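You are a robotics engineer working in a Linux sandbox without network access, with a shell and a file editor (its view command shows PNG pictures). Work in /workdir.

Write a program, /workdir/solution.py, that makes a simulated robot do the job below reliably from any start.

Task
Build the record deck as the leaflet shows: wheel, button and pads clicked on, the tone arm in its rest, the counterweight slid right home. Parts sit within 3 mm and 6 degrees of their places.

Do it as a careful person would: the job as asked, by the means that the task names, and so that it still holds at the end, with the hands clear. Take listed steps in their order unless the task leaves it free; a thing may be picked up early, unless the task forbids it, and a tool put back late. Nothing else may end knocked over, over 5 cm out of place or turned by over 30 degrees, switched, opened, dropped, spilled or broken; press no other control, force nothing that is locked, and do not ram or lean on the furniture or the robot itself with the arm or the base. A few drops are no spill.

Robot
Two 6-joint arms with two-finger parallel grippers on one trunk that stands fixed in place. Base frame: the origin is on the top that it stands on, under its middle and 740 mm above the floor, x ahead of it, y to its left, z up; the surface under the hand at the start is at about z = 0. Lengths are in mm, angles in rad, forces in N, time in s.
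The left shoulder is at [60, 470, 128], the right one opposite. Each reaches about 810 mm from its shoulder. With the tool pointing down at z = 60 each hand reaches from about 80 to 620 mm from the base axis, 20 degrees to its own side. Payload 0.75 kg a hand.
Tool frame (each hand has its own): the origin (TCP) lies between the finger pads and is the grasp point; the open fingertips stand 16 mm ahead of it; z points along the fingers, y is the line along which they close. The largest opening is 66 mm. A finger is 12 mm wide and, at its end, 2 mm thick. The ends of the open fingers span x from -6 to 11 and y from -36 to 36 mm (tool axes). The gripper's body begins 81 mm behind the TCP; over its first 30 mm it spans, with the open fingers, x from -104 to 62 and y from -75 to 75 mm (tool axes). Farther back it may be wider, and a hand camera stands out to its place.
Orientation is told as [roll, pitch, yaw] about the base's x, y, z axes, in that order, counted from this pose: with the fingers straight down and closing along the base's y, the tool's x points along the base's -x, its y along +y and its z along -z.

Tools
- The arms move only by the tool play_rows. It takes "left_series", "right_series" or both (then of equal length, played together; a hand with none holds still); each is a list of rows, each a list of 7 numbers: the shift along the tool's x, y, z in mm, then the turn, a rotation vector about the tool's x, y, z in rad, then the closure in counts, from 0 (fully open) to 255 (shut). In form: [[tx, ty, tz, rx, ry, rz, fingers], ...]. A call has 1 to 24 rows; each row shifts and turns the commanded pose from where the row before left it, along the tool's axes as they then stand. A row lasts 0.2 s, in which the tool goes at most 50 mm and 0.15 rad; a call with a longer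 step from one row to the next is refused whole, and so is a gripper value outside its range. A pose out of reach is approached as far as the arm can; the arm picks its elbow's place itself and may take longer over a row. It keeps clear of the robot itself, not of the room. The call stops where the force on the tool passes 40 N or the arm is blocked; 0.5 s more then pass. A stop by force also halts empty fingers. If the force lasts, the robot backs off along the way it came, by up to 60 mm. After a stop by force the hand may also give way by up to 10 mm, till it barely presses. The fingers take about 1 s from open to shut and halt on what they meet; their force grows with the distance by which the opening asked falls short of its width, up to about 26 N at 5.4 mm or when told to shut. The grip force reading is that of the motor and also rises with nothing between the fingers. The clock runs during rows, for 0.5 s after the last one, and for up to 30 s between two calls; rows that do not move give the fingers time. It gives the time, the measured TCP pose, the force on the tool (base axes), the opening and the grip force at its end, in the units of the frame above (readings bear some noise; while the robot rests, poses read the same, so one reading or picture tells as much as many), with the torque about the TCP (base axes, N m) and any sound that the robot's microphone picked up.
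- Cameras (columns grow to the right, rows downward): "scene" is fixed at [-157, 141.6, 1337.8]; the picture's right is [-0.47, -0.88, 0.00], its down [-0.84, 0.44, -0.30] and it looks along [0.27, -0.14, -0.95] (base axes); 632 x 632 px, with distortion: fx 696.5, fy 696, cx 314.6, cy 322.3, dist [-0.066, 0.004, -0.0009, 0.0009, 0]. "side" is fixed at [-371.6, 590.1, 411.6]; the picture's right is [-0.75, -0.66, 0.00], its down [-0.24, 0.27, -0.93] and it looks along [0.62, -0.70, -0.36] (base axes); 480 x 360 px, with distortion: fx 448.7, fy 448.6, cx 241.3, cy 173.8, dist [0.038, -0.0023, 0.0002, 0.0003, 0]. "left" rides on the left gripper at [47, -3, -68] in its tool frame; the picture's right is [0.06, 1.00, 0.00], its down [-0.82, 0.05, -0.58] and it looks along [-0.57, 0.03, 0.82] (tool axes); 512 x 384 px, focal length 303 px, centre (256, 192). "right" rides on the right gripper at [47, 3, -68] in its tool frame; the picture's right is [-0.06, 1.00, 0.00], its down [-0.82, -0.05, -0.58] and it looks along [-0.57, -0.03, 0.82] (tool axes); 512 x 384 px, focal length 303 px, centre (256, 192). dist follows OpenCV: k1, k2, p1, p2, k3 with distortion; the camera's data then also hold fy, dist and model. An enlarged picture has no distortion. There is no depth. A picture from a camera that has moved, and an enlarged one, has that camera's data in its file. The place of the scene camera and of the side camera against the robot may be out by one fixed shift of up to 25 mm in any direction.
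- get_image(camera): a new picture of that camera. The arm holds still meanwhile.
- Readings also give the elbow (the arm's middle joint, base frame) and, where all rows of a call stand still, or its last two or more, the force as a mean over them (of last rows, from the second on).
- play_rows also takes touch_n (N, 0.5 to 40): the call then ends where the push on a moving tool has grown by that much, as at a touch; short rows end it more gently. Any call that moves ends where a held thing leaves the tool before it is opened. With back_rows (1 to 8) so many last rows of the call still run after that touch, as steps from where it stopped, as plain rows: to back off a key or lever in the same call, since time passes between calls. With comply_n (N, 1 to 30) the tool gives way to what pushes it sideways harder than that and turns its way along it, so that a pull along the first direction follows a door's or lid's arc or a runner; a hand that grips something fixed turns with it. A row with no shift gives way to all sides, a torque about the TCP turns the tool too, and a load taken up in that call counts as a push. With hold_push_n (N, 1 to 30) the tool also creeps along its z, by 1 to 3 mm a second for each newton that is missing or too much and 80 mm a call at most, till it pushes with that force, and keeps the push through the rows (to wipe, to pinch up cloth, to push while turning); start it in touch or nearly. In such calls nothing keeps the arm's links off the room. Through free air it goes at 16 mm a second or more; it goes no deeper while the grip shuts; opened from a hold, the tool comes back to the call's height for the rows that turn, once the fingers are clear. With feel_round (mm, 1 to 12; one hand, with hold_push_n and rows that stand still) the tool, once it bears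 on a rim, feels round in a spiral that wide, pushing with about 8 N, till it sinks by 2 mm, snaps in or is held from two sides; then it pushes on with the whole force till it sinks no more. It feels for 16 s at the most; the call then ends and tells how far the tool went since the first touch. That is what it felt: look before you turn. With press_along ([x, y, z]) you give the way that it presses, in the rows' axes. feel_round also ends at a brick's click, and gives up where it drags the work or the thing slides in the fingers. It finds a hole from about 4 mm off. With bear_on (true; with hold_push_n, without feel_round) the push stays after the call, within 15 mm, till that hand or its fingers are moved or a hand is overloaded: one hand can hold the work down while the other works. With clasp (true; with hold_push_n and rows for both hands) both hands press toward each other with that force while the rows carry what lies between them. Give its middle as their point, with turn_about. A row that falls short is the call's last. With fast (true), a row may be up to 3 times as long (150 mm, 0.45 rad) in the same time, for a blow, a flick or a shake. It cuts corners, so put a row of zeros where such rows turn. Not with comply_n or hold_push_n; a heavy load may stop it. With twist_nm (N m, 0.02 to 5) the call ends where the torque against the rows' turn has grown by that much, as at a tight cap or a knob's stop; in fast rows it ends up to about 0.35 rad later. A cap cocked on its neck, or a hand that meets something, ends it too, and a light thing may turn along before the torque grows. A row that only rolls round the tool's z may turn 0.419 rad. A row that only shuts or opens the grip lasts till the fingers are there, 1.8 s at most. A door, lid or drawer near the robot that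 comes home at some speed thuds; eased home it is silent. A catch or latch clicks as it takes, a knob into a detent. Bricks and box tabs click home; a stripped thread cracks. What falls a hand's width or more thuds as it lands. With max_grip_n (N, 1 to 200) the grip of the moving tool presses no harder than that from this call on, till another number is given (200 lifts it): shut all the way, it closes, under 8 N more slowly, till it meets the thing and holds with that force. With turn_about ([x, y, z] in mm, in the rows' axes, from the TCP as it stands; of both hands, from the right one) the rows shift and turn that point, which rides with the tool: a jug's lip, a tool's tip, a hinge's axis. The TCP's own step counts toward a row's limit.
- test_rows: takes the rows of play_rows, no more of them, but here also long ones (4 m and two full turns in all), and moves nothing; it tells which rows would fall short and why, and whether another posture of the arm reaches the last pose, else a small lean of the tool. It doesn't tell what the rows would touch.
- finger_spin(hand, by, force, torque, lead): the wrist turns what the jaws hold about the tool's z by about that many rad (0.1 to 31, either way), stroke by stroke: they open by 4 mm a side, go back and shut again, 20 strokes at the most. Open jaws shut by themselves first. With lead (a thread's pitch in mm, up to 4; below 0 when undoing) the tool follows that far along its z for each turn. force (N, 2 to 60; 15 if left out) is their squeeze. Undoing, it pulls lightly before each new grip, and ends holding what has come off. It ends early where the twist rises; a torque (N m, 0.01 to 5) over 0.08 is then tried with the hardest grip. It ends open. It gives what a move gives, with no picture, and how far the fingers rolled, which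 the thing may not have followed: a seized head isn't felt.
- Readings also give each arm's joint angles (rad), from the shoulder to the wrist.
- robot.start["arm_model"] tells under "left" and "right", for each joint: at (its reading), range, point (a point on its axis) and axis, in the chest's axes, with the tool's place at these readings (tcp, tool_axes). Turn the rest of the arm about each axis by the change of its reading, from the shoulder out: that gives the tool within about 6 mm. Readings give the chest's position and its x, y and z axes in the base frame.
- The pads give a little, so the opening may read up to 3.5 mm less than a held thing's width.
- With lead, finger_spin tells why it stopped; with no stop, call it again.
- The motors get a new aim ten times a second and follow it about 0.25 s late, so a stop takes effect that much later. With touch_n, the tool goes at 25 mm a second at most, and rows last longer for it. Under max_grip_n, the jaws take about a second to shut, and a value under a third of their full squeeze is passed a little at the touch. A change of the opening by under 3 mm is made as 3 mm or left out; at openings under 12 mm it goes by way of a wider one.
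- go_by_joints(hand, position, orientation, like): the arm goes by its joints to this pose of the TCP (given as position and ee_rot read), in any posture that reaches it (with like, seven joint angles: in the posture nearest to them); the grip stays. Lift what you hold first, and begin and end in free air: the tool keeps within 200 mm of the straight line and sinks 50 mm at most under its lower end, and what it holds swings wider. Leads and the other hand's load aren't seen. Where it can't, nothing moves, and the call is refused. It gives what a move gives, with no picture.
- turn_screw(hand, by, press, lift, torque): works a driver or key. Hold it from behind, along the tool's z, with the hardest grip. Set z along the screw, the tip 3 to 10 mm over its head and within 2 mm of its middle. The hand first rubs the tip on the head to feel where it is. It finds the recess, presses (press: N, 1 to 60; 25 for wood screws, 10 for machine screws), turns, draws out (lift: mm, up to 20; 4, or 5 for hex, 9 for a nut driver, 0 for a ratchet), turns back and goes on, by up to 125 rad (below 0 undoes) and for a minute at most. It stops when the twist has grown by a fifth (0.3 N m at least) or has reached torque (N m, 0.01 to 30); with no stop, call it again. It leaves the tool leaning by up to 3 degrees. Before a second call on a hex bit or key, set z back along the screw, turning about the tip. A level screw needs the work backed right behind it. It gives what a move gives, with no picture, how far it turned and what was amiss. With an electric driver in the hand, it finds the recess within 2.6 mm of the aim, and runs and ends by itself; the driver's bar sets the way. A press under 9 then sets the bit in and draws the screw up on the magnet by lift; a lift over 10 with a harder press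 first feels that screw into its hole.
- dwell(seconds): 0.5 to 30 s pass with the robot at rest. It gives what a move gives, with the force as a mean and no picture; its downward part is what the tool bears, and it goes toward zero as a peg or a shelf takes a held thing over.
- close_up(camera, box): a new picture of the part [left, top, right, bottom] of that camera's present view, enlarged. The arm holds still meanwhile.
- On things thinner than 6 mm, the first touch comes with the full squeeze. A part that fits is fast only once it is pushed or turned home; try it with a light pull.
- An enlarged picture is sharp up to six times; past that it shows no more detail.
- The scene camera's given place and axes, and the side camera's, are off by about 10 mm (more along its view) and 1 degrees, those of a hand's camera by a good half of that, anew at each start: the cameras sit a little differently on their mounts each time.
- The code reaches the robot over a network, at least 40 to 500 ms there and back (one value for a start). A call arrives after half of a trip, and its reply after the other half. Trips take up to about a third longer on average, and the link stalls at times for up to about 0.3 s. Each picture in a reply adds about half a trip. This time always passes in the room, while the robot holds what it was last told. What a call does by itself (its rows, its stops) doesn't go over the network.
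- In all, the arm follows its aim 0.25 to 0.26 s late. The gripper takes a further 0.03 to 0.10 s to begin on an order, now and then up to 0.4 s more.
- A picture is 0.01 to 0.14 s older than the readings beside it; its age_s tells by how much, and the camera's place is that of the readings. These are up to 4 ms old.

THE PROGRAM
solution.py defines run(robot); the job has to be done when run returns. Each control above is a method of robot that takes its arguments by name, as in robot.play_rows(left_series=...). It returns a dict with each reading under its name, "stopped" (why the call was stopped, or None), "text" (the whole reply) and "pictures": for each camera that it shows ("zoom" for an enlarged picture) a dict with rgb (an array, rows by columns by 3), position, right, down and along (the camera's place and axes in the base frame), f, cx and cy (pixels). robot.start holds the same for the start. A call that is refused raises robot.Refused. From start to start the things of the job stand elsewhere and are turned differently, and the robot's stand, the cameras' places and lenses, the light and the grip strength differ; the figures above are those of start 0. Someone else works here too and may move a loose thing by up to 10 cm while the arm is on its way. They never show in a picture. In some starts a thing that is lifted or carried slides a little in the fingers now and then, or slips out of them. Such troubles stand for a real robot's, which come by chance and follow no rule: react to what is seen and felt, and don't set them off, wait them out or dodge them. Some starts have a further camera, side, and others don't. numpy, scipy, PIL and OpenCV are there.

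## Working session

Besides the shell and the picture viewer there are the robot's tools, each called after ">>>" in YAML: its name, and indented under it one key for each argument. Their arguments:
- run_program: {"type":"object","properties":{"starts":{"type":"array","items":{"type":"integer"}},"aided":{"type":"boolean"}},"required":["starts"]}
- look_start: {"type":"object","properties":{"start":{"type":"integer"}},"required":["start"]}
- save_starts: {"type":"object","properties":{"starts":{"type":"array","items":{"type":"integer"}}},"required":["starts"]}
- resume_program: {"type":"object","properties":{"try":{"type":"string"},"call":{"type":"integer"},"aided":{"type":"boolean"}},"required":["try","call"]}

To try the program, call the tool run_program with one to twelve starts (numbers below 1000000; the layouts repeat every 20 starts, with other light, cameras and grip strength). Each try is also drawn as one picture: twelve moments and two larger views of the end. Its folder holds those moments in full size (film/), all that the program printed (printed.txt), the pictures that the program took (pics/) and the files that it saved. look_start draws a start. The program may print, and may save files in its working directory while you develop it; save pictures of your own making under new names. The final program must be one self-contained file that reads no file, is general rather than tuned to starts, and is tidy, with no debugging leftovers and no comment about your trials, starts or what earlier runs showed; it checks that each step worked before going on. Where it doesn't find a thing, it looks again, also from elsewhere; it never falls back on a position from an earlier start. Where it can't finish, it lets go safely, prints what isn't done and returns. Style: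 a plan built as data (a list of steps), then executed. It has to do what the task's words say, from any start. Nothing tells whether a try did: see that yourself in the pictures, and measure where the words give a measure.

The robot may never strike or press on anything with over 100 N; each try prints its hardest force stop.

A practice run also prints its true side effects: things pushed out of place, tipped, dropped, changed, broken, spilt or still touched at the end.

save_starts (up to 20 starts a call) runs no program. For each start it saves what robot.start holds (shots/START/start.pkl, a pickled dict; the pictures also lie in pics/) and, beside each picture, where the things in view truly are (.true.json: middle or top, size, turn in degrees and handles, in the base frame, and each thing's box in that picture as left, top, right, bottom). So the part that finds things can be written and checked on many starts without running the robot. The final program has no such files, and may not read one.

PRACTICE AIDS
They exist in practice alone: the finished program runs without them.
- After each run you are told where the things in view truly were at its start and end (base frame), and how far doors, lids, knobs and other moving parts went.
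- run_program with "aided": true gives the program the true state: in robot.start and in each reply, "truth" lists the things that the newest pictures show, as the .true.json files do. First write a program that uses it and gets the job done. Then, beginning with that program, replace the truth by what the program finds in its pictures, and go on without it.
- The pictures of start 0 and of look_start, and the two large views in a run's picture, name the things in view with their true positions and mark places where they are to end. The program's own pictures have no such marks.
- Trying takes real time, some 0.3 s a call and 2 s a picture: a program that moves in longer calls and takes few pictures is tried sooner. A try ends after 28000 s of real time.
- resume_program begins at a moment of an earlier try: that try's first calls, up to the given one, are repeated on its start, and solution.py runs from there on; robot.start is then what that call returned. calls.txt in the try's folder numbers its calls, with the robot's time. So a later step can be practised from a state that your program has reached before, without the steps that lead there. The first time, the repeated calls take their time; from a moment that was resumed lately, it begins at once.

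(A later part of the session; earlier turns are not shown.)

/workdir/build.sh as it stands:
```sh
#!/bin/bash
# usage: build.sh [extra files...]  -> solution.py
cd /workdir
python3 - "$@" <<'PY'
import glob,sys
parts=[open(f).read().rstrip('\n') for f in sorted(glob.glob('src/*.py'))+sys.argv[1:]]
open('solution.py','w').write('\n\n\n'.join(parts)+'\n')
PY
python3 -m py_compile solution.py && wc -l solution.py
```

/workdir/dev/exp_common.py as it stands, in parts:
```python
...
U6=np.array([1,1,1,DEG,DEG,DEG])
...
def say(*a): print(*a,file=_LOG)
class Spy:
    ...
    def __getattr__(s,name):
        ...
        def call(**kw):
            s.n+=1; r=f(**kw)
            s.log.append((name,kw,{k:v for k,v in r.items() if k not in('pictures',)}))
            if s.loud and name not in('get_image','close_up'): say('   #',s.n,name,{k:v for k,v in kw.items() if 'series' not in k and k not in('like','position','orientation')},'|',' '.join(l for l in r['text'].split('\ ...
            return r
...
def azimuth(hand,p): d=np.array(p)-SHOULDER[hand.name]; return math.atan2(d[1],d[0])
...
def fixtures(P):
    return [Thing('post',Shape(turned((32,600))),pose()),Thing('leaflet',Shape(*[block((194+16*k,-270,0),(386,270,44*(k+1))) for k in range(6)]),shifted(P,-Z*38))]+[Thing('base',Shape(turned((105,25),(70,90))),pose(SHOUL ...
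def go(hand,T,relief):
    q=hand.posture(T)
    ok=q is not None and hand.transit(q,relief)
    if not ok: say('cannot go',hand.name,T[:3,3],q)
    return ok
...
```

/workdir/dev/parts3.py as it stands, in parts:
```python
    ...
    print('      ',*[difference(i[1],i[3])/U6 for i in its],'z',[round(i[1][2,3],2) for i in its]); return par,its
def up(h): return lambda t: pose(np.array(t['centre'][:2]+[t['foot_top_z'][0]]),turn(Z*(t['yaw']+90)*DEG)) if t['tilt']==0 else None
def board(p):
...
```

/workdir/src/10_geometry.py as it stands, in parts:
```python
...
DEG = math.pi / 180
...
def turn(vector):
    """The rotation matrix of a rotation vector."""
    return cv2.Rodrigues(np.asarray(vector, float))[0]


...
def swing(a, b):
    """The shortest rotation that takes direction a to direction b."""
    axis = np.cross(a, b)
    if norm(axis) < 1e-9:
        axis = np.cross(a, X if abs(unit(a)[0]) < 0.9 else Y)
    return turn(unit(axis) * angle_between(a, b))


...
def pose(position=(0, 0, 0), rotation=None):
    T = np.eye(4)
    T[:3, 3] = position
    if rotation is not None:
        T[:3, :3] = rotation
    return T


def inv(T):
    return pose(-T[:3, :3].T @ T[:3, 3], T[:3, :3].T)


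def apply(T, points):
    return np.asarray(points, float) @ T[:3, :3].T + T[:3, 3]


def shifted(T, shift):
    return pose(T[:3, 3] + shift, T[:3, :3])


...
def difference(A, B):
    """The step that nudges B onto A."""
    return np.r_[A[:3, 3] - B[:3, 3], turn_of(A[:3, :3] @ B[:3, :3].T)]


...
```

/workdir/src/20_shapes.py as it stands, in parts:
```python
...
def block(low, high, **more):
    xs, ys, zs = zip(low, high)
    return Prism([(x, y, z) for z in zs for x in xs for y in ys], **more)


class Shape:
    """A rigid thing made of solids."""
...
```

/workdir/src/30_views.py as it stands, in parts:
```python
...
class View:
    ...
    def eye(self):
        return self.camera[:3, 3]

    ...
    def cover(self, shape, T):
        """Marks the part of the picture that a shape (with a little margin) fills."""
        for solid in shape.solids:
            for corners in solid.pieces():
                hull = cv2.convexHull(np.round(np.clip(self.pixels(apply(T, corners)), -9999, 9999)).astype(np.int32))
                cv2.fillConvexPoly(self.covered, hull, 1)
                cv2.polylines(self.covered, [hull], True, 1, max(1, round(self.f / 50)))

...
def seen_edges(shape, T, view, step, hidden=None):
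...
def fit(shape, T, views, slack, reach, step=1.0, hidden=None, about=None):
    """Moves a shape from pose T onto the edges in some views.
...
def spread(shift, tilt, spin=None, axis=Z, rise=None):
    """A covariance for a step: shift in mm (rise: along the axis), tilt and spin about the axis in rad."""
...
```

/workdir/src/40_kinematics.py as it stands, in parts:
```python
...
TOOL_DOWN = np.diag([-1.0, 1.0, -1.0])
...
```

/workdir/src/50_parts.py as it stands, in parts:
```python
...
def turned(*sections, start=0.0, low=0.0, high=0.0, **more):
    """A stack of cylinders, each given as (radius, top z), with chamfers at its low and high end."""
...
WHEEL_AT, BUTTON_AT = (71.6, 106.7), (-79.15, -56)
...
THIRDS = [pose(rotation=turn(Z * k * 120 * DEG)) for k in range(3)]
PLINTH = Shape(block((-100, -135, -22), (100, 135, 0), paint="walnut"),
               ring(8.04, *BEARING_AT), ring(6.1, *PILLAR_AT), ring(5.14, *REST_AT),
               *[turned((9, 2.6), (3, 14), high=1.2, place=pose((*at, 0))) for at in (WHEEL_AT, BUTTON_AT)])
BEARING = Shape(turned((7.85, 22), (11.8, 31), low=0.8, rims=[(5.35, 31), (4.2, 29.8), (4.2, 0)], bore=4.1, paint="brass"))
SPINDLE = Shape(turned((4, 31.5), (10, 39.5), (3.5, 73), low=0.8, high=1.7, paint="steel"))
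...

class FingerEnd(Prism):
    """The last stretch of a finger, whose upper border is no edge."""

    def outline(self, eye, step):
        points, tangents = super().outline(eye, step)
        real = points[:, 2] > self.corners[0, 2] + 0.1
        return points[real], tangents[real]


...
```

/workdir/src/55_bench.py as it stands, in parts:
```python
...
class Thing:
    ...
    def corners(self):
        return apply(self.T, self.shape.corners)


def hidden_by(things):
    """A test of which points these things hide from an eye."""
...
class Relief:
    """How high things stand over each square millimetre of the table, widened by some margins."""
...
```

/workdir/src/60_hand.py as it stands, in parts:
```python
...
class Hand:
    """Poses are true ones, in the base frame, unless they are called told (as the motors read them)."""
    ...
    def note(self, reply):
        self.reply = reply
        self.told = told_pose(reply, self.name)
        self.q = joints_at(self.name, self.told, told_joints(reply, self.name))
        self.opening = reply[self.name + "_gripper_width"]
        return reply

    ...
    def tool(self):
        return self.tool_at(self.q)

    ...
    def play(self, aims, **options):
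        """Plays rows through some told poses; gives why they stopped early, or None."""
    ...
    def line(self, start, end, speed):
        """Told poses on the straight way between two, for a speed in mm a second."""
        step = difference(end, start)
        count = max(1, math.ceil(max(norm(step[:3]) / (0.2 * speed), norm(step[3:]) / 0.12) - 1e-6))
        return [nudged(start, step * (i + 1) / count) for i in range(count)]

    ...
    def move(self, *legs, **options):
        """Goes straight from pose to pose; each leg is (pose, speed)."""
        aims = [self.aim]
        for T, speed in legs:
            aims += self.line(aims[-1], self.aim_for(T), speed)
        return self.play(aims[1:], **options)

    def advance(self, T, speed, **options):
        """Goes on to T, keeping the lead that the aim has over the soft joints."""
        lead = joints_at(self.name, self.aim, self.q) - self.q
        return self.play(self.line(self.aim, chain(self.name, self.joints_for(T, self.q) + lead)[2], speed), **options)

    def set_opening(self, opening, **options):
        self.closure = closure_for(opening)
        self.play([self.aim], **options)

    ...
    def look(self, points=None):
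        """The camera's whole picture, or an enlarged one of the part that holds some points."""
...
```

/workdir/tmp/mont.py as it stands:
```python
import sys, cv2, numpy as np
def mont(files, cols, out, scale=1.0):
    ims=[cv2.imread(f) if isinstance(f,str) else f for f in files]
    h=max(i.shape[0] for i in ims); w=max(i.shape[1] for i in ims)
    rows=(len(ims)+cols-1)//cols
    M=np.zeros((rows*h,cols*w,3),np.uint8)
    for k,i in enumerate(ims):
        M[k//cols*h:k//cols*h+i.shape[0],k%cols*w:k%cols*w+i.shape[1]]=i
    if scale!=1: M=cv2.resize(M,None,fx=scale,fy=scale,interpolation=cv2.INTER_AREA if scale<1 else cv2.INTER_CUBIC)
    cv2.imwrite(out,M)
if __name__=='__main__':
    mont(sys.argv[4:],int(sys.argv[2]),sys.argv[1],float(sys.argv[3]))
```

View /workdir/tmp/m1.png

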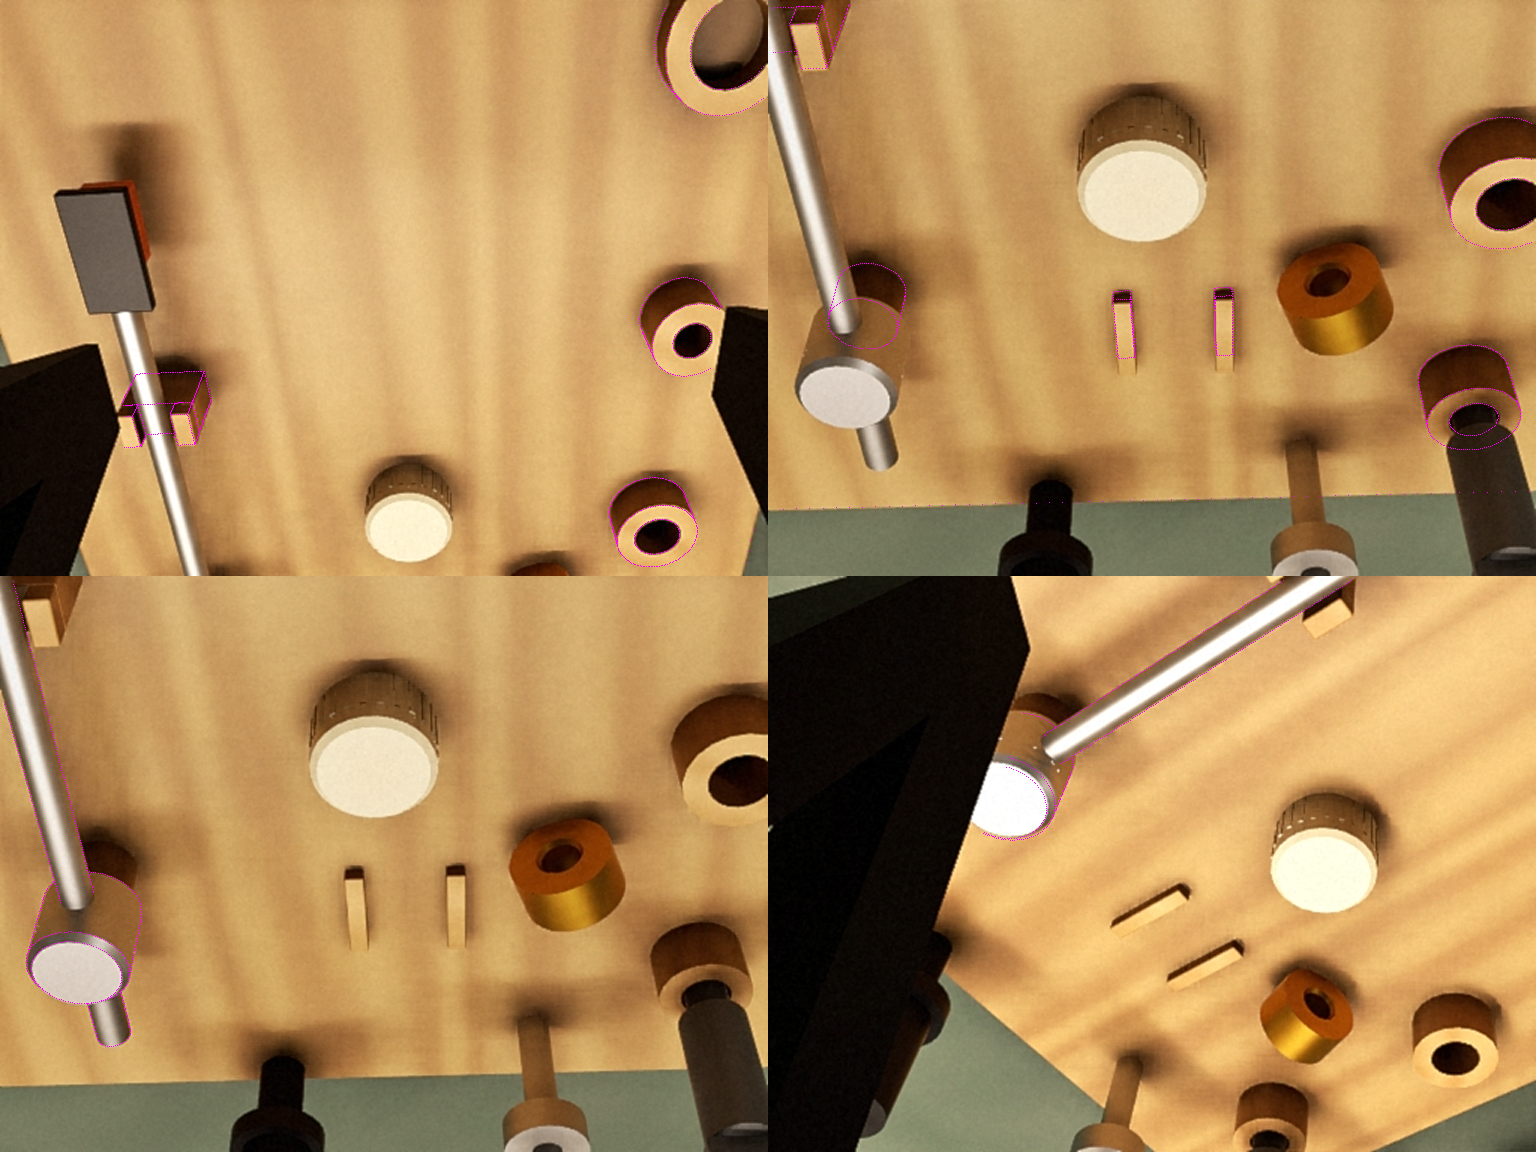

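```bash
cd /workdir
python3 - <<'EOF'
s=open('/workdir/src/50_parts.py').read()
a=s.index('BEARING = '); b=s.index('class FingerEnd')
s=s[:a]+'''BEARING = Shape(turned((7.9, 22), (12, 31), low=0.8, rims=[(5.35, 31), (4.2, 29.8), (4.2, 0)], bore=4.1, paint="brass"))
SPINDLE = Shape(turned((4, 31), (10, 39), (3.5, 73), low=0.8, high=1.7, paint="steel"))
WHEEL = Shape(turned((7, 16), rims=[(3.2, 0)], paint="brass"), turned((11.5, 30), start=16, high=0.8, paint="black"))
BUTTON = Shape(turned((13, 17), high=1.5, rims=[(3.2, 0)], paint="cream"))
PLATTER = Shape(turned((88, 13.8), rims=[(76.7, 0), (76.7, 13.8)], bore=76.65, paint="steel"),
                turned((17, 14), rims=[(3.6, 14)], bore=3.55, paint="steel"),
                *[block((14, -7.5, 0), (77.5, 7.5, 13.8), place=third, paint="steel") for third in THIRDS],
                *[turned((3, 21), start=13.8, high=1, place=third @ pose((56, 0, 0))) for third in THIRDS])
PAD = Shape(turned((11, 12), high=1.5, rims=[(3.2, 0)], paint="red"))
REST = Shape(turned((5, 21), (8, 56), low=0.8, paint="grey"), block((-4, -8.5, 56), (4, 8.5, 63.6), paint="grey"),
             block((-4, -8.5, 63.6), (4, -5, 72), paint="grey"), block((-4, 5, 63.6), (4, 8.5, 72), paint="grey"))
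PILLAR = Shape(turned((5.9, 22), (12, 28), (9, 60), low=1, paint="black"), turned((3, 72), start=60, high=1.5))
TONE_ARM = Shape(turned((11, 20), high=1.5, paint="steel"),
                 turned((4, 34), start=9, place=pose((0, 0, 8), swing(Z, X)), paint="steel"),
                 turned((3.5, 116), start=9, place=pose((0, 0, 8), swing(Z, -X)), paint="steel"),
                 block((-142, -7.8, 8), (-114.2, 7.8, 12), paint="black"), block((-140, -5, -3), (-122, 5, 8)))
WEIGHT = Shape(turned((11.4, 12), rims=[(5.2, 0), (4.2, 1), (5.2, 12), (4.2, 11)], bore=4.1, paint="brass"))

BOARD = block((-140, -110, 0), (140, 110, 8), paint="pine")
LEFT_BOARD = Shape(BOARD, turned((15, 20), start=8, place=pose((40, 0, 0))))
RIGHT_BOARD = Shape(BOARD, *[turned((r, top), start=8, rims=[(r - 5.3, top)], place=pose((x, 75, 0)))
                             for x, r, top in ((-100, 14, 18), (-35, 10, 24), (30, 12, 22), (95, 11, 22))],
                    turned((8, 22), start=8, place=pose((60, -65, 0))), block((-25, -75, 8), (-15, -55, 26)),
                    *[block((-25, y, 26), (-15, y + 5, 33)) for y in (-75, -60)],
                    *[block((63, y - 2, 8), (87, y + 2, 11)) for y in (17, -7)])


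'''+s[b:]
open('/workdir/src/50_parts.py','w').write(s)
EOF
cat >> dev/exp_common.py <<'EOF'
SH={'bearing':BEARING,'spindle':SPINDLE,'spoked':PLATTER,'pillar':PILLAR,'arm rest':REST,'tone':TONE_ARM,'weight':WEIGHT,'wheel':WHEEL,'button':BUTTON,'pad':PAD}
def restore(robot,path):
    st=pickle.load(open(path,'rb')); robot.start=dict(robot.start); robot.start['pictures']=pickle.load(open('/workdir/shots/0/start.pkl','rb'))['pictures']
    hands=[Hand(robot,n) for n in('left','right')]
    for h,f,m,a in zip(hands,st['flaws'],st['mounts'],st['aims']): h.flaws,h.told_mount,h.aim=f,m,a
    for h,c in zip(hands,st.get('closures',(0,0))): h.closure=c
    if 'things' in st: return hands,st['things'],st
    p=[t for t in st['truth'] if 'plinth' in t['name']][0]['centre']; W=st['plinth']@inv(pose((p[0],p[1],38)))
    th={'plinth':Thing('plinth',PLINTH,st['plinth'])}
    for i,f in enumerate(fixtures(st['plinth'])): th['fix%d'%i]=f
    for t in st['truth']:
        T=pose(t['centre'][:2]+[t['foot_top_z'][0]],turn(Z*(t['yaw']+90)*DEG))
        if 'board' in t['name']: k='board%d'%(t['centre'][1]>0); th[k]=Thing(k,LEFT_BOARD if t['centre'][1]>0 else RIGHT_BOARD,W@T)
        for k,sh in SH.items():
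            if k in t['name']:
                if k=='tone': T=T@pose((54,0,3))
                if k=='weight' or t['tilt']: T=pose(t['centre'],turn(Z*t['yaw']*DEG)@(swing(Z,Y) if k=='weight' else turn(-Y*t['tilt']*DEG)))@pose((0,0,-sh.corners[:,2].max()/2))
                while k in th: k+='_'
                th[k]=Thing(k,sh,W@T)
    return hands,th,st
def grasp_of(point,spin,lean,bite):
    R=turn(Z*spin)@turn(Y*lean)@TOOL_DOWN
    return pose(np.array(point)-R@(3.7,0,14.8-bite),R)
_N=[0]
def snap(v,items,tag):
    im=np.clip(255*(v.rgb[:,:,::-1]/255)**.7,0,255).astype(np.uint8).copy()
    for shape,T in items:
        for p in seen_edges(shape,T,v,.5)[1]: x,y=np.round(p).astype(int); im[y,x]=(255,0,255)
    _N[0]+=1; cv2.putText(im,tag,(4,14),0,.5,(0,255,255),1); cv2.imwrite('v%02d_%s.png'%(_N[0],tag),im)
    pickle.dump((tag,v.rgb.astype(np.uint8),v.f,v.centre,v.camera,v.covered,[T for _,T in items],getattr(v,'tool',None)),open('v%02d_%s.pkl'%(_N[0],tag),'wb'))
def around(pts,m): return np.vstack([pts+d for d in m*np.vstack([np.eye(3),-np.eye(3)])])
def report(h,tag,T=None):
    r=h.reply; n=h.name
    say('  ',tag,'err',difference(h.tool,T)/U6 if T is not None else '','lag',difference(h.aim,h.told)[:3],'F',r[n+'_ft_force'],'open',r[n+'_gripper_width'],r[n+'_grip_force'],'t',r['clock'])
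def others(th,*ex): return [t for t in th.values() if t not in ex]
def pick(h,th,t,G,opening,reach=4):
    rel=Relief(th.values()); h.set_opening(opening)
    T=t.T@G; go(h,T@pose((0,0,-55)),rel)
    v=h.look(around(t.corners,6)); ax=t.T[:3,2]; old=t.T
    t.T,s,_=fit(t.shape,t.T,[v],spread(3,.01,.03 if t.name in('spoked','tone','arm rest') else 1e-4,axis=ax,rise=1.5),reach,.6,hidden_by(others(th,t)))
    say('seen',t.name,round(s,2),difference(t.T,old)/U6); snap(v,[(t.shape,t.T)],'see')
    T=t.T@G; h.move((T@pose((0,0,-16)),60)); report(h,'pre',T@pose((0,0,-16)))
    h.advance(T,30); report(h,'at',T)
    h.set_opening(0); report(h,'shut',T)
    h.load,h.load_pose=t,inv(h.tool)@t.T
def lift(h,d=50):
    h.move((shifted(h.tool,Z*d),60)); report(h,'lifted')
def in_hand(h,tag='hand'):
    t=h.load; v=h.look(around(apply(h.tool@h.load_pose,t.shape.corners),3)); T0=v.tool@h.load_pose
    T,s,inf=fit(t.shape,T0,[v],spread(2,.05,.03 if t.name in('spoked','tone','arm rest') else 1e-4,axis=T0[:3,2]),2,.4,about=apply(v.tool,(3.7,0,10)))
    P=inv(v.tool)@T; say('in hand',round(s,2),'change(tool)',difference(P,h.load_pose)/U6,'pos',P[:3,3],'axis',P[:3,2].round(3)); h.load_pose=P; snap(v,[(t.shape,T)],tag)
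def see_target(h,th,rec,mouth,Tfinal):
    rel=Relief(others(th,h.load)); R=Tfinal[:3,:3]
    go(h,pose(mouth-R@(8,30,105),R),rel)
    vs=[h.look(),h.look(around(mouth[None],22))]
    for v in vs: v.cover(h.load.shape,v.tool@h.load_pose)
    old=rec.T; rec.T,s,_=fit(rec.shape,rec.T,vs,spread(1.5,.003,.01,axis=rec.T[:3,2],rise=1),1.5,.8,hidden_by(others(th,rec,h.load)),about=mouth)
    say('target',rec.name,round(s,2),'mouth moved',apply(rec.T@inv(old),mouth)-mouth,difference(rec.T,old)[3:]/DEG); snap(vs[0],[(rec.shape,rec.T)],'tgt'); snap(vs[1],[(rec.shape,rec.T)],'tgt')
def tool_for(h,seat,near):
    """tool pose that puts the load's axis on the seat's, nearest to a tool pose"""
    P=near@h.load_pose; R=swing(P[:3,2],seat[:3,2])
    return pose(seat[:3,3],R@P[:3,:3])@inv(h.load_pose)
def tip(h,seat,tag):
    P=inv(seat)@h.tool@h.load_pose; r=h.reply; n=h.name
    say('  ',tag,'tip',P[:3,3],'tilt',P[:2,2]/DEG,'lag',difference(h.aim,h.told)[:3],'F',r[n+'_ft_force'],'open',r[n+'_gripper_width'],'t',r['clock'],r['stopped'] or '')
    return P[:3,3]
EOF
cat > dev/exp2.py <<'EOF'
def experiment(robot):
    hands,th,st=restore(robot,'/workdir/runs/011_start0/state.pkl'); L,h=hands
    t=th['button']; az=azimuth(h,t.T[:3,3]); t.T=pose(t.T[:3,3])
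    robot.loud=True
    for tipz in(13.5,9,4):
        pick(h,th,t,grasp_of((0,0,tipz),az,0,0),44)
        if tipz>5: h.set_opening(44); h.load=None; lift(h,30)
    lift(h); in_hand(h)
    pl=th['plinth']; S=pose((*BUTTON_AT,2.6)); seat=pl.T@S
    near=pose((0,0,0),turn(Z*azimuth(h,seat[:3,3]))@TOOL_DOWN)
    see_target(h,th,pl,apply(seat,(0,0,11)),tool_for(h,seat,near)); seat=pl.T@S
    in_hand(h); T=tool_for(h,seat,near)
    h.move((shifted(T,Z*50),60),(shifted(T,Z*26),40)); tip(h,seat,'hover')
    h.advance(shifted(T,Z*16),25); tip(h,seat,'near')
    for z in(8,3,0,-3,-6,-9):
        h.play(h.line(h.aim,shifted(h.aim,-Z*(8 if z==8 else 5 if z==3 else 3)),20)); tip(h,seat,'down%d'%z)
    in_hand(h)
    h.set_opening(40); tip(h,seat,'open'); h.load=None
    h.move((shifted(T,Z*45),60))
    v=h.look(around(apply(seat,t.shape.corners),8)); T,s,_=fit(t.shape,seat,[v],spread(.3,.01,1e-4,rise=5),4,.5); say('final',s,difference(T,seat)/U6); snap(v,[(t.shape,T)],'done')
EOF
./build.sh dev/exp_common.py dev/exp2.py
```

```text
998 solution.py
```

>>> resume_program:
  try: "011_start0"
  call: 30

```text
start 0: the program ran to its end; ended at 84 s after 43 calls; force stops 0; side effects: none; picture: runs/012_start0/film.png
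truly, at the start (base frame, mm): brass bearing middle [186.0, -220.0, 24.0], turned -107.0 degrees; platter spindle middle [419.0, -274.0, 45.0], turned -104.0 degrees; spoked platter middle [340.0, 250.0, 31.0], turned -90.0 degrees; arm pillar middle [434.0, -340.0, 44.0], turned 39.0 degrees; arm rest middle [395.0, -235.0, 44.0], turned -90.0 degrees; silver tone arm middle [306.0, -375.0, 30.0], turned -90.0 degrees; counterweight middle [357.0, -269.0, 19.0], turned 109.0 degrees; drive wheel middle [131.0, -294.0, 12.0], turned 165.0 degrees; cream start button middle [322.0, -310.0, 17.0], turned -84.0 degrees; red record pad middle [151.0, 316.0, 10.0], turned 73.0 degrees; red record pad middle [42.0, 289.0, 6.0], turned -117.0 degrees; red record pad middle [204.0, 147.0, 14.0], turned -2.0 degrees; record deck plinth middle [270.0, -30.0, 26.0], turned -90.0 degrees; leaflet middle [562.0, 11.0, 133.0], turned -90.0 degrees; parts board middle [300.0, -310.0, 17.0], turned -90.0 degrees; parts board middle [300.0, 250.0, 14.0], turned -90.0 degrees
truly, at the end (base frame, mm): brass bearing middle [186.0, -220.0, 24.0], turned -107.0 degrees; platter spindle middle [419.0, -274.0, 45.0], turned -104.0 degrees; spoked platter middle [340.0, 250.0, 31.0], turned -90.0 degrees; arm pillar middle [434.0, -340.0, 44.0], turned 39.0 degrees; arm rest middle [395.0, -235.0, 44.0], turned -90.0 degrees; silver tone arm middle [306.0, -375.0, 30.0], turned -90.0 degrees; counterweight middle [357.0, -269.0, 19.0], turned 109.0 degrees; drive wheel middle [131.0, -294.0, 12.0], turned 165.0 degrees; cream start button middle [191.0, -86.0, 51.0], turned -37.0 degrees; red record pad middle [151.0, 316.0, 10.0], turned 73.0 degrees; red record pad middle [42.0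, 289.0, 6.0], turned -117.0 degrees; red record pad middle [204.0, 147.0, 14.0], turned -2.0 degrees; record deck plinth middle [270.0, -30.0, 26.0], turned -90.0 degrees; parts board middle [300.0, -310.0, 17.0], turned -90.0 degrees; parts board middle [300.0, 250.0, 14.0], turned -90.0 degrees; leaflet middle [562.0, 11.0, 133.0], turned -90.0 degrees
```

```bash
cd /workdir && d=$(ls -d runs/* | tail -1); cat $d/log.txt; python3 tmp/mont.py tmp/m1.png 4 0.75 $d/v*.png
```

```text
   # 1 play_rows {} | right joints allow a turn about the tool's z of: [3.316, -2.618]
   # 2 go_by_joints {'hand': 'right'} | 
seen button 0.74 [-0.87  0.43 -0.91  0.15  0.07  0.  ]
   # 4 play_rows {} | right joints allow a turn about the tool's z of: [2.967, -2.967]
   pre err [ 0.56 -1.04  0.78 -0.11  0.2  -0.08] lag [-0.57  1.05 -0.77] F [1.0, -0.4, 2.8] open 44.0 0.0 t 45.8
   # 5 play_rows {} | right joints allow a turn about the tool's z of: [2.967, -2.967]
   at err [ 0.19 -0.51 -0.92 -0.1   0.2   0.03] lag [-0.81  1.55  0.21] F [1.3, 0.3, 3.0] open 44.0 0.0 t 47.0
   # 6 play_rows {} | right joints allow a turn about the tool's z of: [2.967, -2.967]
   shut err [-0.32 -0.1  -1.92  0.05  0.16 -0.08] lag [-0.31  1.15  1.21] F [1.0, -0.7, 8.8] open 24.6 26.1 t 48.2
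   # 7 play_rows {} | right joints allow a turn about the tool's z of: [2.967, -2.967]
   # 8 play_rows {} | right joints allow a turn about the tool's z of: [2.967, -2.967]
   lifted err  lag [ 5.33  3.04 12.4 ] F [0.2, 0.3, -2.7] open 43.6 0.0 t 50.8
   # 9 play_rows {} | right joints allow a turn about the tool's z of: [2.967, -2.967]
   # 10 play_rows {} | right joints allow a turn about the tool's z of: [2.967, -2.967]
   # 11 go_by_joints {'hand': 'right'} | 
seen button 0.67 [ 0.31 -0.3   0.74 -0.16  0.19  0.  ]
   # 13 play_rows {} | right joints allow a turn about the tool's z of: [2.967, -2.967]
   pre err [-0.18 -0.26  0.86 -0.11  0.05 -0.09] lag [ 0.19  0.26 -0.85] F [0.3, -0.8, 1.7] open 43.6 0.0 t 54.9
   # 14 play_rows {} | right joints allow a turn about the tool's z of: [2.967, -2.967]
   at err [ 0.1   0.21 -0.24 -0.11  0.05 -0.09] lag [ 0.06 -0.   -0.59] F [1.4, 0.2, 1.9] open 43.6 0.0 t 56.1
   # 15 play_rows {} | right joints allow a turn about the tool's z of: [2.967, -2.967]
   shut err [ 0.09  0.02 -0.93 -0.14  0.1  -0.08] lag [0.06 0.2  0.11] F [0.6, -0.6, 6.2] open 24.6 25.6 t 57.3
   # 16 play_rows {} | right joints allow a turn about the tool's z of: [2.967, -2.967]
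   # 17 play_rows {} | right joints allow a turn about the tool's z of: [2.967, -2.967]
   lifted err  lag [ 5.63  3.34 12.5 ] F [-0.6, 0.1, -3.5] open 43.6 0.1 t 60.7
   # 18 play_rows {} | right joints allow a turn about the tool's z of: [2.967, -2.967]
   # 19 play_rows {} | right joints allow a turn about the tool's z of: [2.967, -2.967]
   # 20 go_by_joints {'hand': 'right'} | 
   # 21 play_rows {} | right joints allow a turn about the tool's z of: [2.967, -2.967]
seen button 0.68 [ 0.19 -0.45 -0.17 -0.11 -0.04  0.  ]
   # 23 play_rows {} | right joints allow a turn about the tool's z of: [2.967, -2.967]
   pre err [-0.45  0.24  1.05 -0.12  0.28 -0.09] lag [ 0.46 -0.24 -1.02] F [-0.5, -0.5, 1.7] open 43.6 0.1 t 65.8
   # 24 play_rows {} | right joints allow a turn about the tool's z of: [2.967, -2.967]
   at err [ 0.32  0.44  0.11  0.06 -0.21  0.03] lag [ 0.08 -0.72 -1.09] F [0.5, 0.6, 1.8] open 43.6 0.1 t 67.0
   # 25 play_rows {} | right joints allow a turn about the tool's z of: [2.967, -2.967]
   shut err [-0.39 -0.15 -1.57 -0.12  0.08  0.03] lag [ 0.78 -0.12  0.61] F [-0.2, -1.1, 2.0] open 23.6 25.6 t 68.2
   # 26 play_rows {} | right joints allow a turn about the tool's z of: [2.967, -2.967]
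   lifted err  lag [ 4.13  3.23 13.  ] F [0.1, 0.4, -4.6] open 23.8 26.1 t 69.8
in hand 0.43 change(tool) [ 0.54 -0.01 -0.18  0.2  -0.08  0.  ] pos [ 3.8  -0.07 17.06] axis [ 0.  0. -1.]
   # 28 go_by_joints {'hand': 'right'} | 
target plinth 0.67 mouth moved [-0.47  0.14  0.08] [-0.04 -0.06  0.11]
in hand 0.63 change(tool) [ 0.03 -0.13 -0.46  0.54 -0.03  0.  ] pos [ 3.83 -0.2  16.6 ] axis [ 0.    0.01 -1.  ]
   # 32 play_rows {} | right joints allow a turn about the tool's z of: [2.967, -2.967]
   hover tip [ 1.19 -1.91 25.31] tilt [0.09 0.65] lag [-1.21  1.71  0.77] F [0.1, 0.5, 1.5] open 23.6 t 74.4 
   # 33 play_rows {} | right joints allow a turn about the tool's z of: [2.967, -2.967]
   near tip [ 0.23  0.75 16.63] tilt [ 0.09 -0.07] lag [-1.45  0.98  0.17] F [1.5, 1.2, 2.1] open 23.6 t 75.4 
   # 34 play_rows {} | right joints allow a turn about the tool's z of: [2.967, -2.967]
   down8 tip [-0.02  0.58 10.53] tilt [ 0.09 -0.07] lag [-1.25  1.18 -1.73] F [-0.1, -1.2, 14.2] open 23.6 t 76.4 
   # 35 play_rows {} | right joints allow a turn about the tool's z of: [2.967, -2.967]
   down3 tip [ 0.13  0.67 10.48] tilt [-0.07 -0.38] lag [-1.35  1.18 -6.73] F [-1.0, -5.9, 22.0] open 23.6 t 77.4 
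   # 36 play_rows {} | right joints allow a turn about the tool's z of: [2.967, -2.967]
   down0 tip [0.25 1.02 9.95] tilt [-0.12 -0.54] lag [-1.45  0.88 -9.23] F [-1.1, -6.1, 23.0] open 23.6 t 78.2 
   # 37 play_rows {} | right joints allow a turn about the tool's z of: [2.967, -2.967]
   down-3 tip [0.48 1.87 8.88] tilt [-0.29 -1.03] lag [ -1.65   0.18 -11.23] F [-1.8, -7.2, 23.1] open 23.6 t 78.9 
   # 38 play_rows {} | right joints allow a turn about the tool's z of: [2.967, -2.967]
   down-6 tip [0.9  2.55 7.54] tilt [-0.37 -1.3 ] lag [ -2.05  -0.42 -12.93] F [-0.6, -7.0, 21.5] open 23.4 t 79.7 
   # 39 play_rows {} | right joints allow a turn about the tool's z of: [2.967, -2.967]
   down-9 tip [0.99 2.6  4.72] tilt [-0.41 -1.41] lag [ -2.15  -0.42 -13.13] F [-0.6, -6.4, 22.6] open 23.6 t 80.5 
in hand 0.38 change(tool) [ 2.07  0.08 -2.7  -0.17  9.01  0.1 ] pos [ 5.91 -0.12 13.9 ] axis [-0.15  0.01 -0.99]
   # 41 play_rows {} | right joints allow a turn about the tool's z of: [2.967, -2.967]
   open tip [0.43 0.25 7.6 ] tilt [2.48 7.22] lag [ -2.25  -0.12 -13.33] F [-0.4, -1.4, -0.5] open 40.2 t 82.7 
   # 42 play_rows {} | right joints allow a turn about the tool's z of: [2.967, -2.967]
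final 0.6284267207364036 [ 0.19 -0.08  3.06 -0.29  0.01 -0.  ]
calls 43 real 47.10081386566162
```

View /workdir/tmp/m1.png

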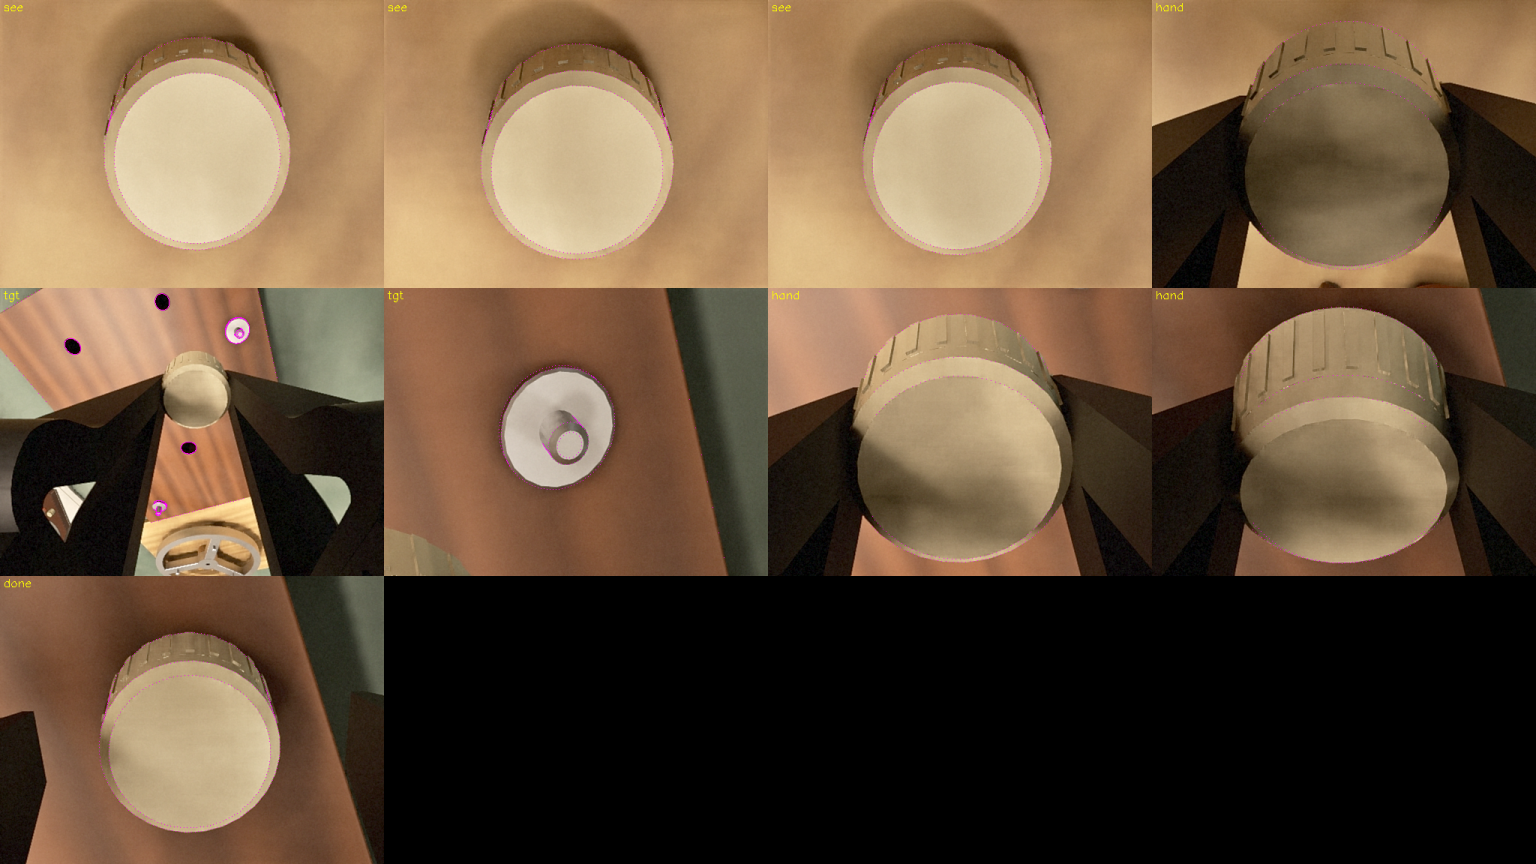

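```bash
cd /workdir && python3 - <<'EOF'
import pickle
L=pickle.load(open('runs/012_start0/calls.pkl','rb'))
print(L[38][2]['text']); print(L[38][2].keys())
for i in range(31,42):
    r=L[i][2]; print(i+1,r.get('right_position'),r.get('right_ft_force'),r.get('right_wrist_torque'),r.get('right_joint angles'))
EOF
```

```text
clock: 80.5
left_position: [324.4, 557.7, 254.4]
left_ee_rot: [-0.019, 0.042, -0.014]
left_ft_force: [0.2, -0.4, 0.4]
left_wrist_torque: [-0.02, -0.01, 0.04]
left_gripper_width: 66.0
left_grip_force: 0.0
left_joint angles: [-0.323, -0.234, 0.0, 1.738, 0.003, 1.684, -0.337]
left_elbow: [48.9, 466.1, 434.1]
right_position: [190.3, -76.3, 61.3]
right_ee_rot: [0.005, -0.042, 1.249]
right_ft_force: [-0.6, -6.4, 22.6]
right_wrist_torque: [-0.29, 0.06, 0.02]
right_gripper_width: 23.6
right_grip_force: 25.8
right_joint angles: [1.25, 0.281, 0.0, 1.77, 0.005, 1.049, -0.005]
right_elbow: [103.9, -337.1, 400.0]
right joints allow a turn about the tool's z of: [2.967, -2.967]
chest position: [-0.0, 0.0, 128.0]
chest axes: [[1.0, 0.0, 0.0001], [0.0, 1.0, -0.0001], [-0.0001, 0.0001, 1.0]]
dict_keys(['stopped', 'text', 'clock', 'left_position', 'left_ee_rot', 'left_ft_force', 'left_wrist_torque', 'left_gripper_width', 'left_grip_force', 'left_joint angles', 'left_elbow', 'right_position', 'right_ee_rot', 'right_ft_force', 'right_wrist_torque', 'right_gripper_width', 'right_grip_force', 'right_joint angles', 'right_elbow', "right joints allow a turn about the tool's z of", 'chest position', 'chest axes'])
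32 [190.5, -80.1, 81.6] [0.1, 0.5, 1.5] [-0.11, 0.01, 0.01] [1.248, 0.264, 0.0, 1.723, 0.002, 1.15, -0.005]
33 [189.6, -77.7, 73.0] [1.5, 1.2, 2.1] [-0.12, 0.02, 0.04] [1.25, 0.274, 0.0, 1.74, 0.007, 1.112, -0.005]
34 [189.4, -77.9, 66.9] [-0.1, -1.2, 14.2] [-0.32, 0.03, 0.02] [1.25, 0.281, 0.0, 1.749, 0.007, 1.094, -0.005]
35 [189.5, -77.9, 66.9] [-1.0, -5.9, 22.0] [-0.46, 0.11, -0.06] [1.25, 0.279, 0.0, 1.752, 0.007, 1.087, -0.005]
36 [189.6, -77.6, 66.4] [-1.1, -6.1, 23.0] [-0.47, 0.09, 0.0] [1.25, 0.279, 0.0, 1.756, 0.007, 1.082, -0.005]
37 [189.8, -76.9, 65.4] [-1.8, -7.2, 23.1] [-0.47, 0.06, 0.0] [1.25, 0.278, 0.0, 1.761, 0.007, 1.07, -0.005]
38 [190.2, -76.3, 64.1] [-0.6, -7.0, 21.5] [-0.49, 0.15, -0.01] [1.25, 0.278, 0.0, 1.766, 0.005, 1.059, -0.005]
39 [190.3, -76.3, 61.3] [-0.6, -6.4, 22.6] [-0.29, 0.06, 0.02] [1.25, 0.281, 0.0, 1.77, 0.005, 1.049, -0.005]
40 None None None None
41 [190.4, -76.6, 61.5] [-0.4, -1.4, -0.5] [0.11, -0.02, -0.02] [1.25, 0.281, 0.0, 1.77, 0.002, 1.051, -0.003]
42 [187.4, -82.8, 81.9] [0.2, 0.0, -3.6] [0.15, -0.06, 0.0] [1.251, 0.272, 0.0, 1.709, 0.003, 1.189, -0.003]
```

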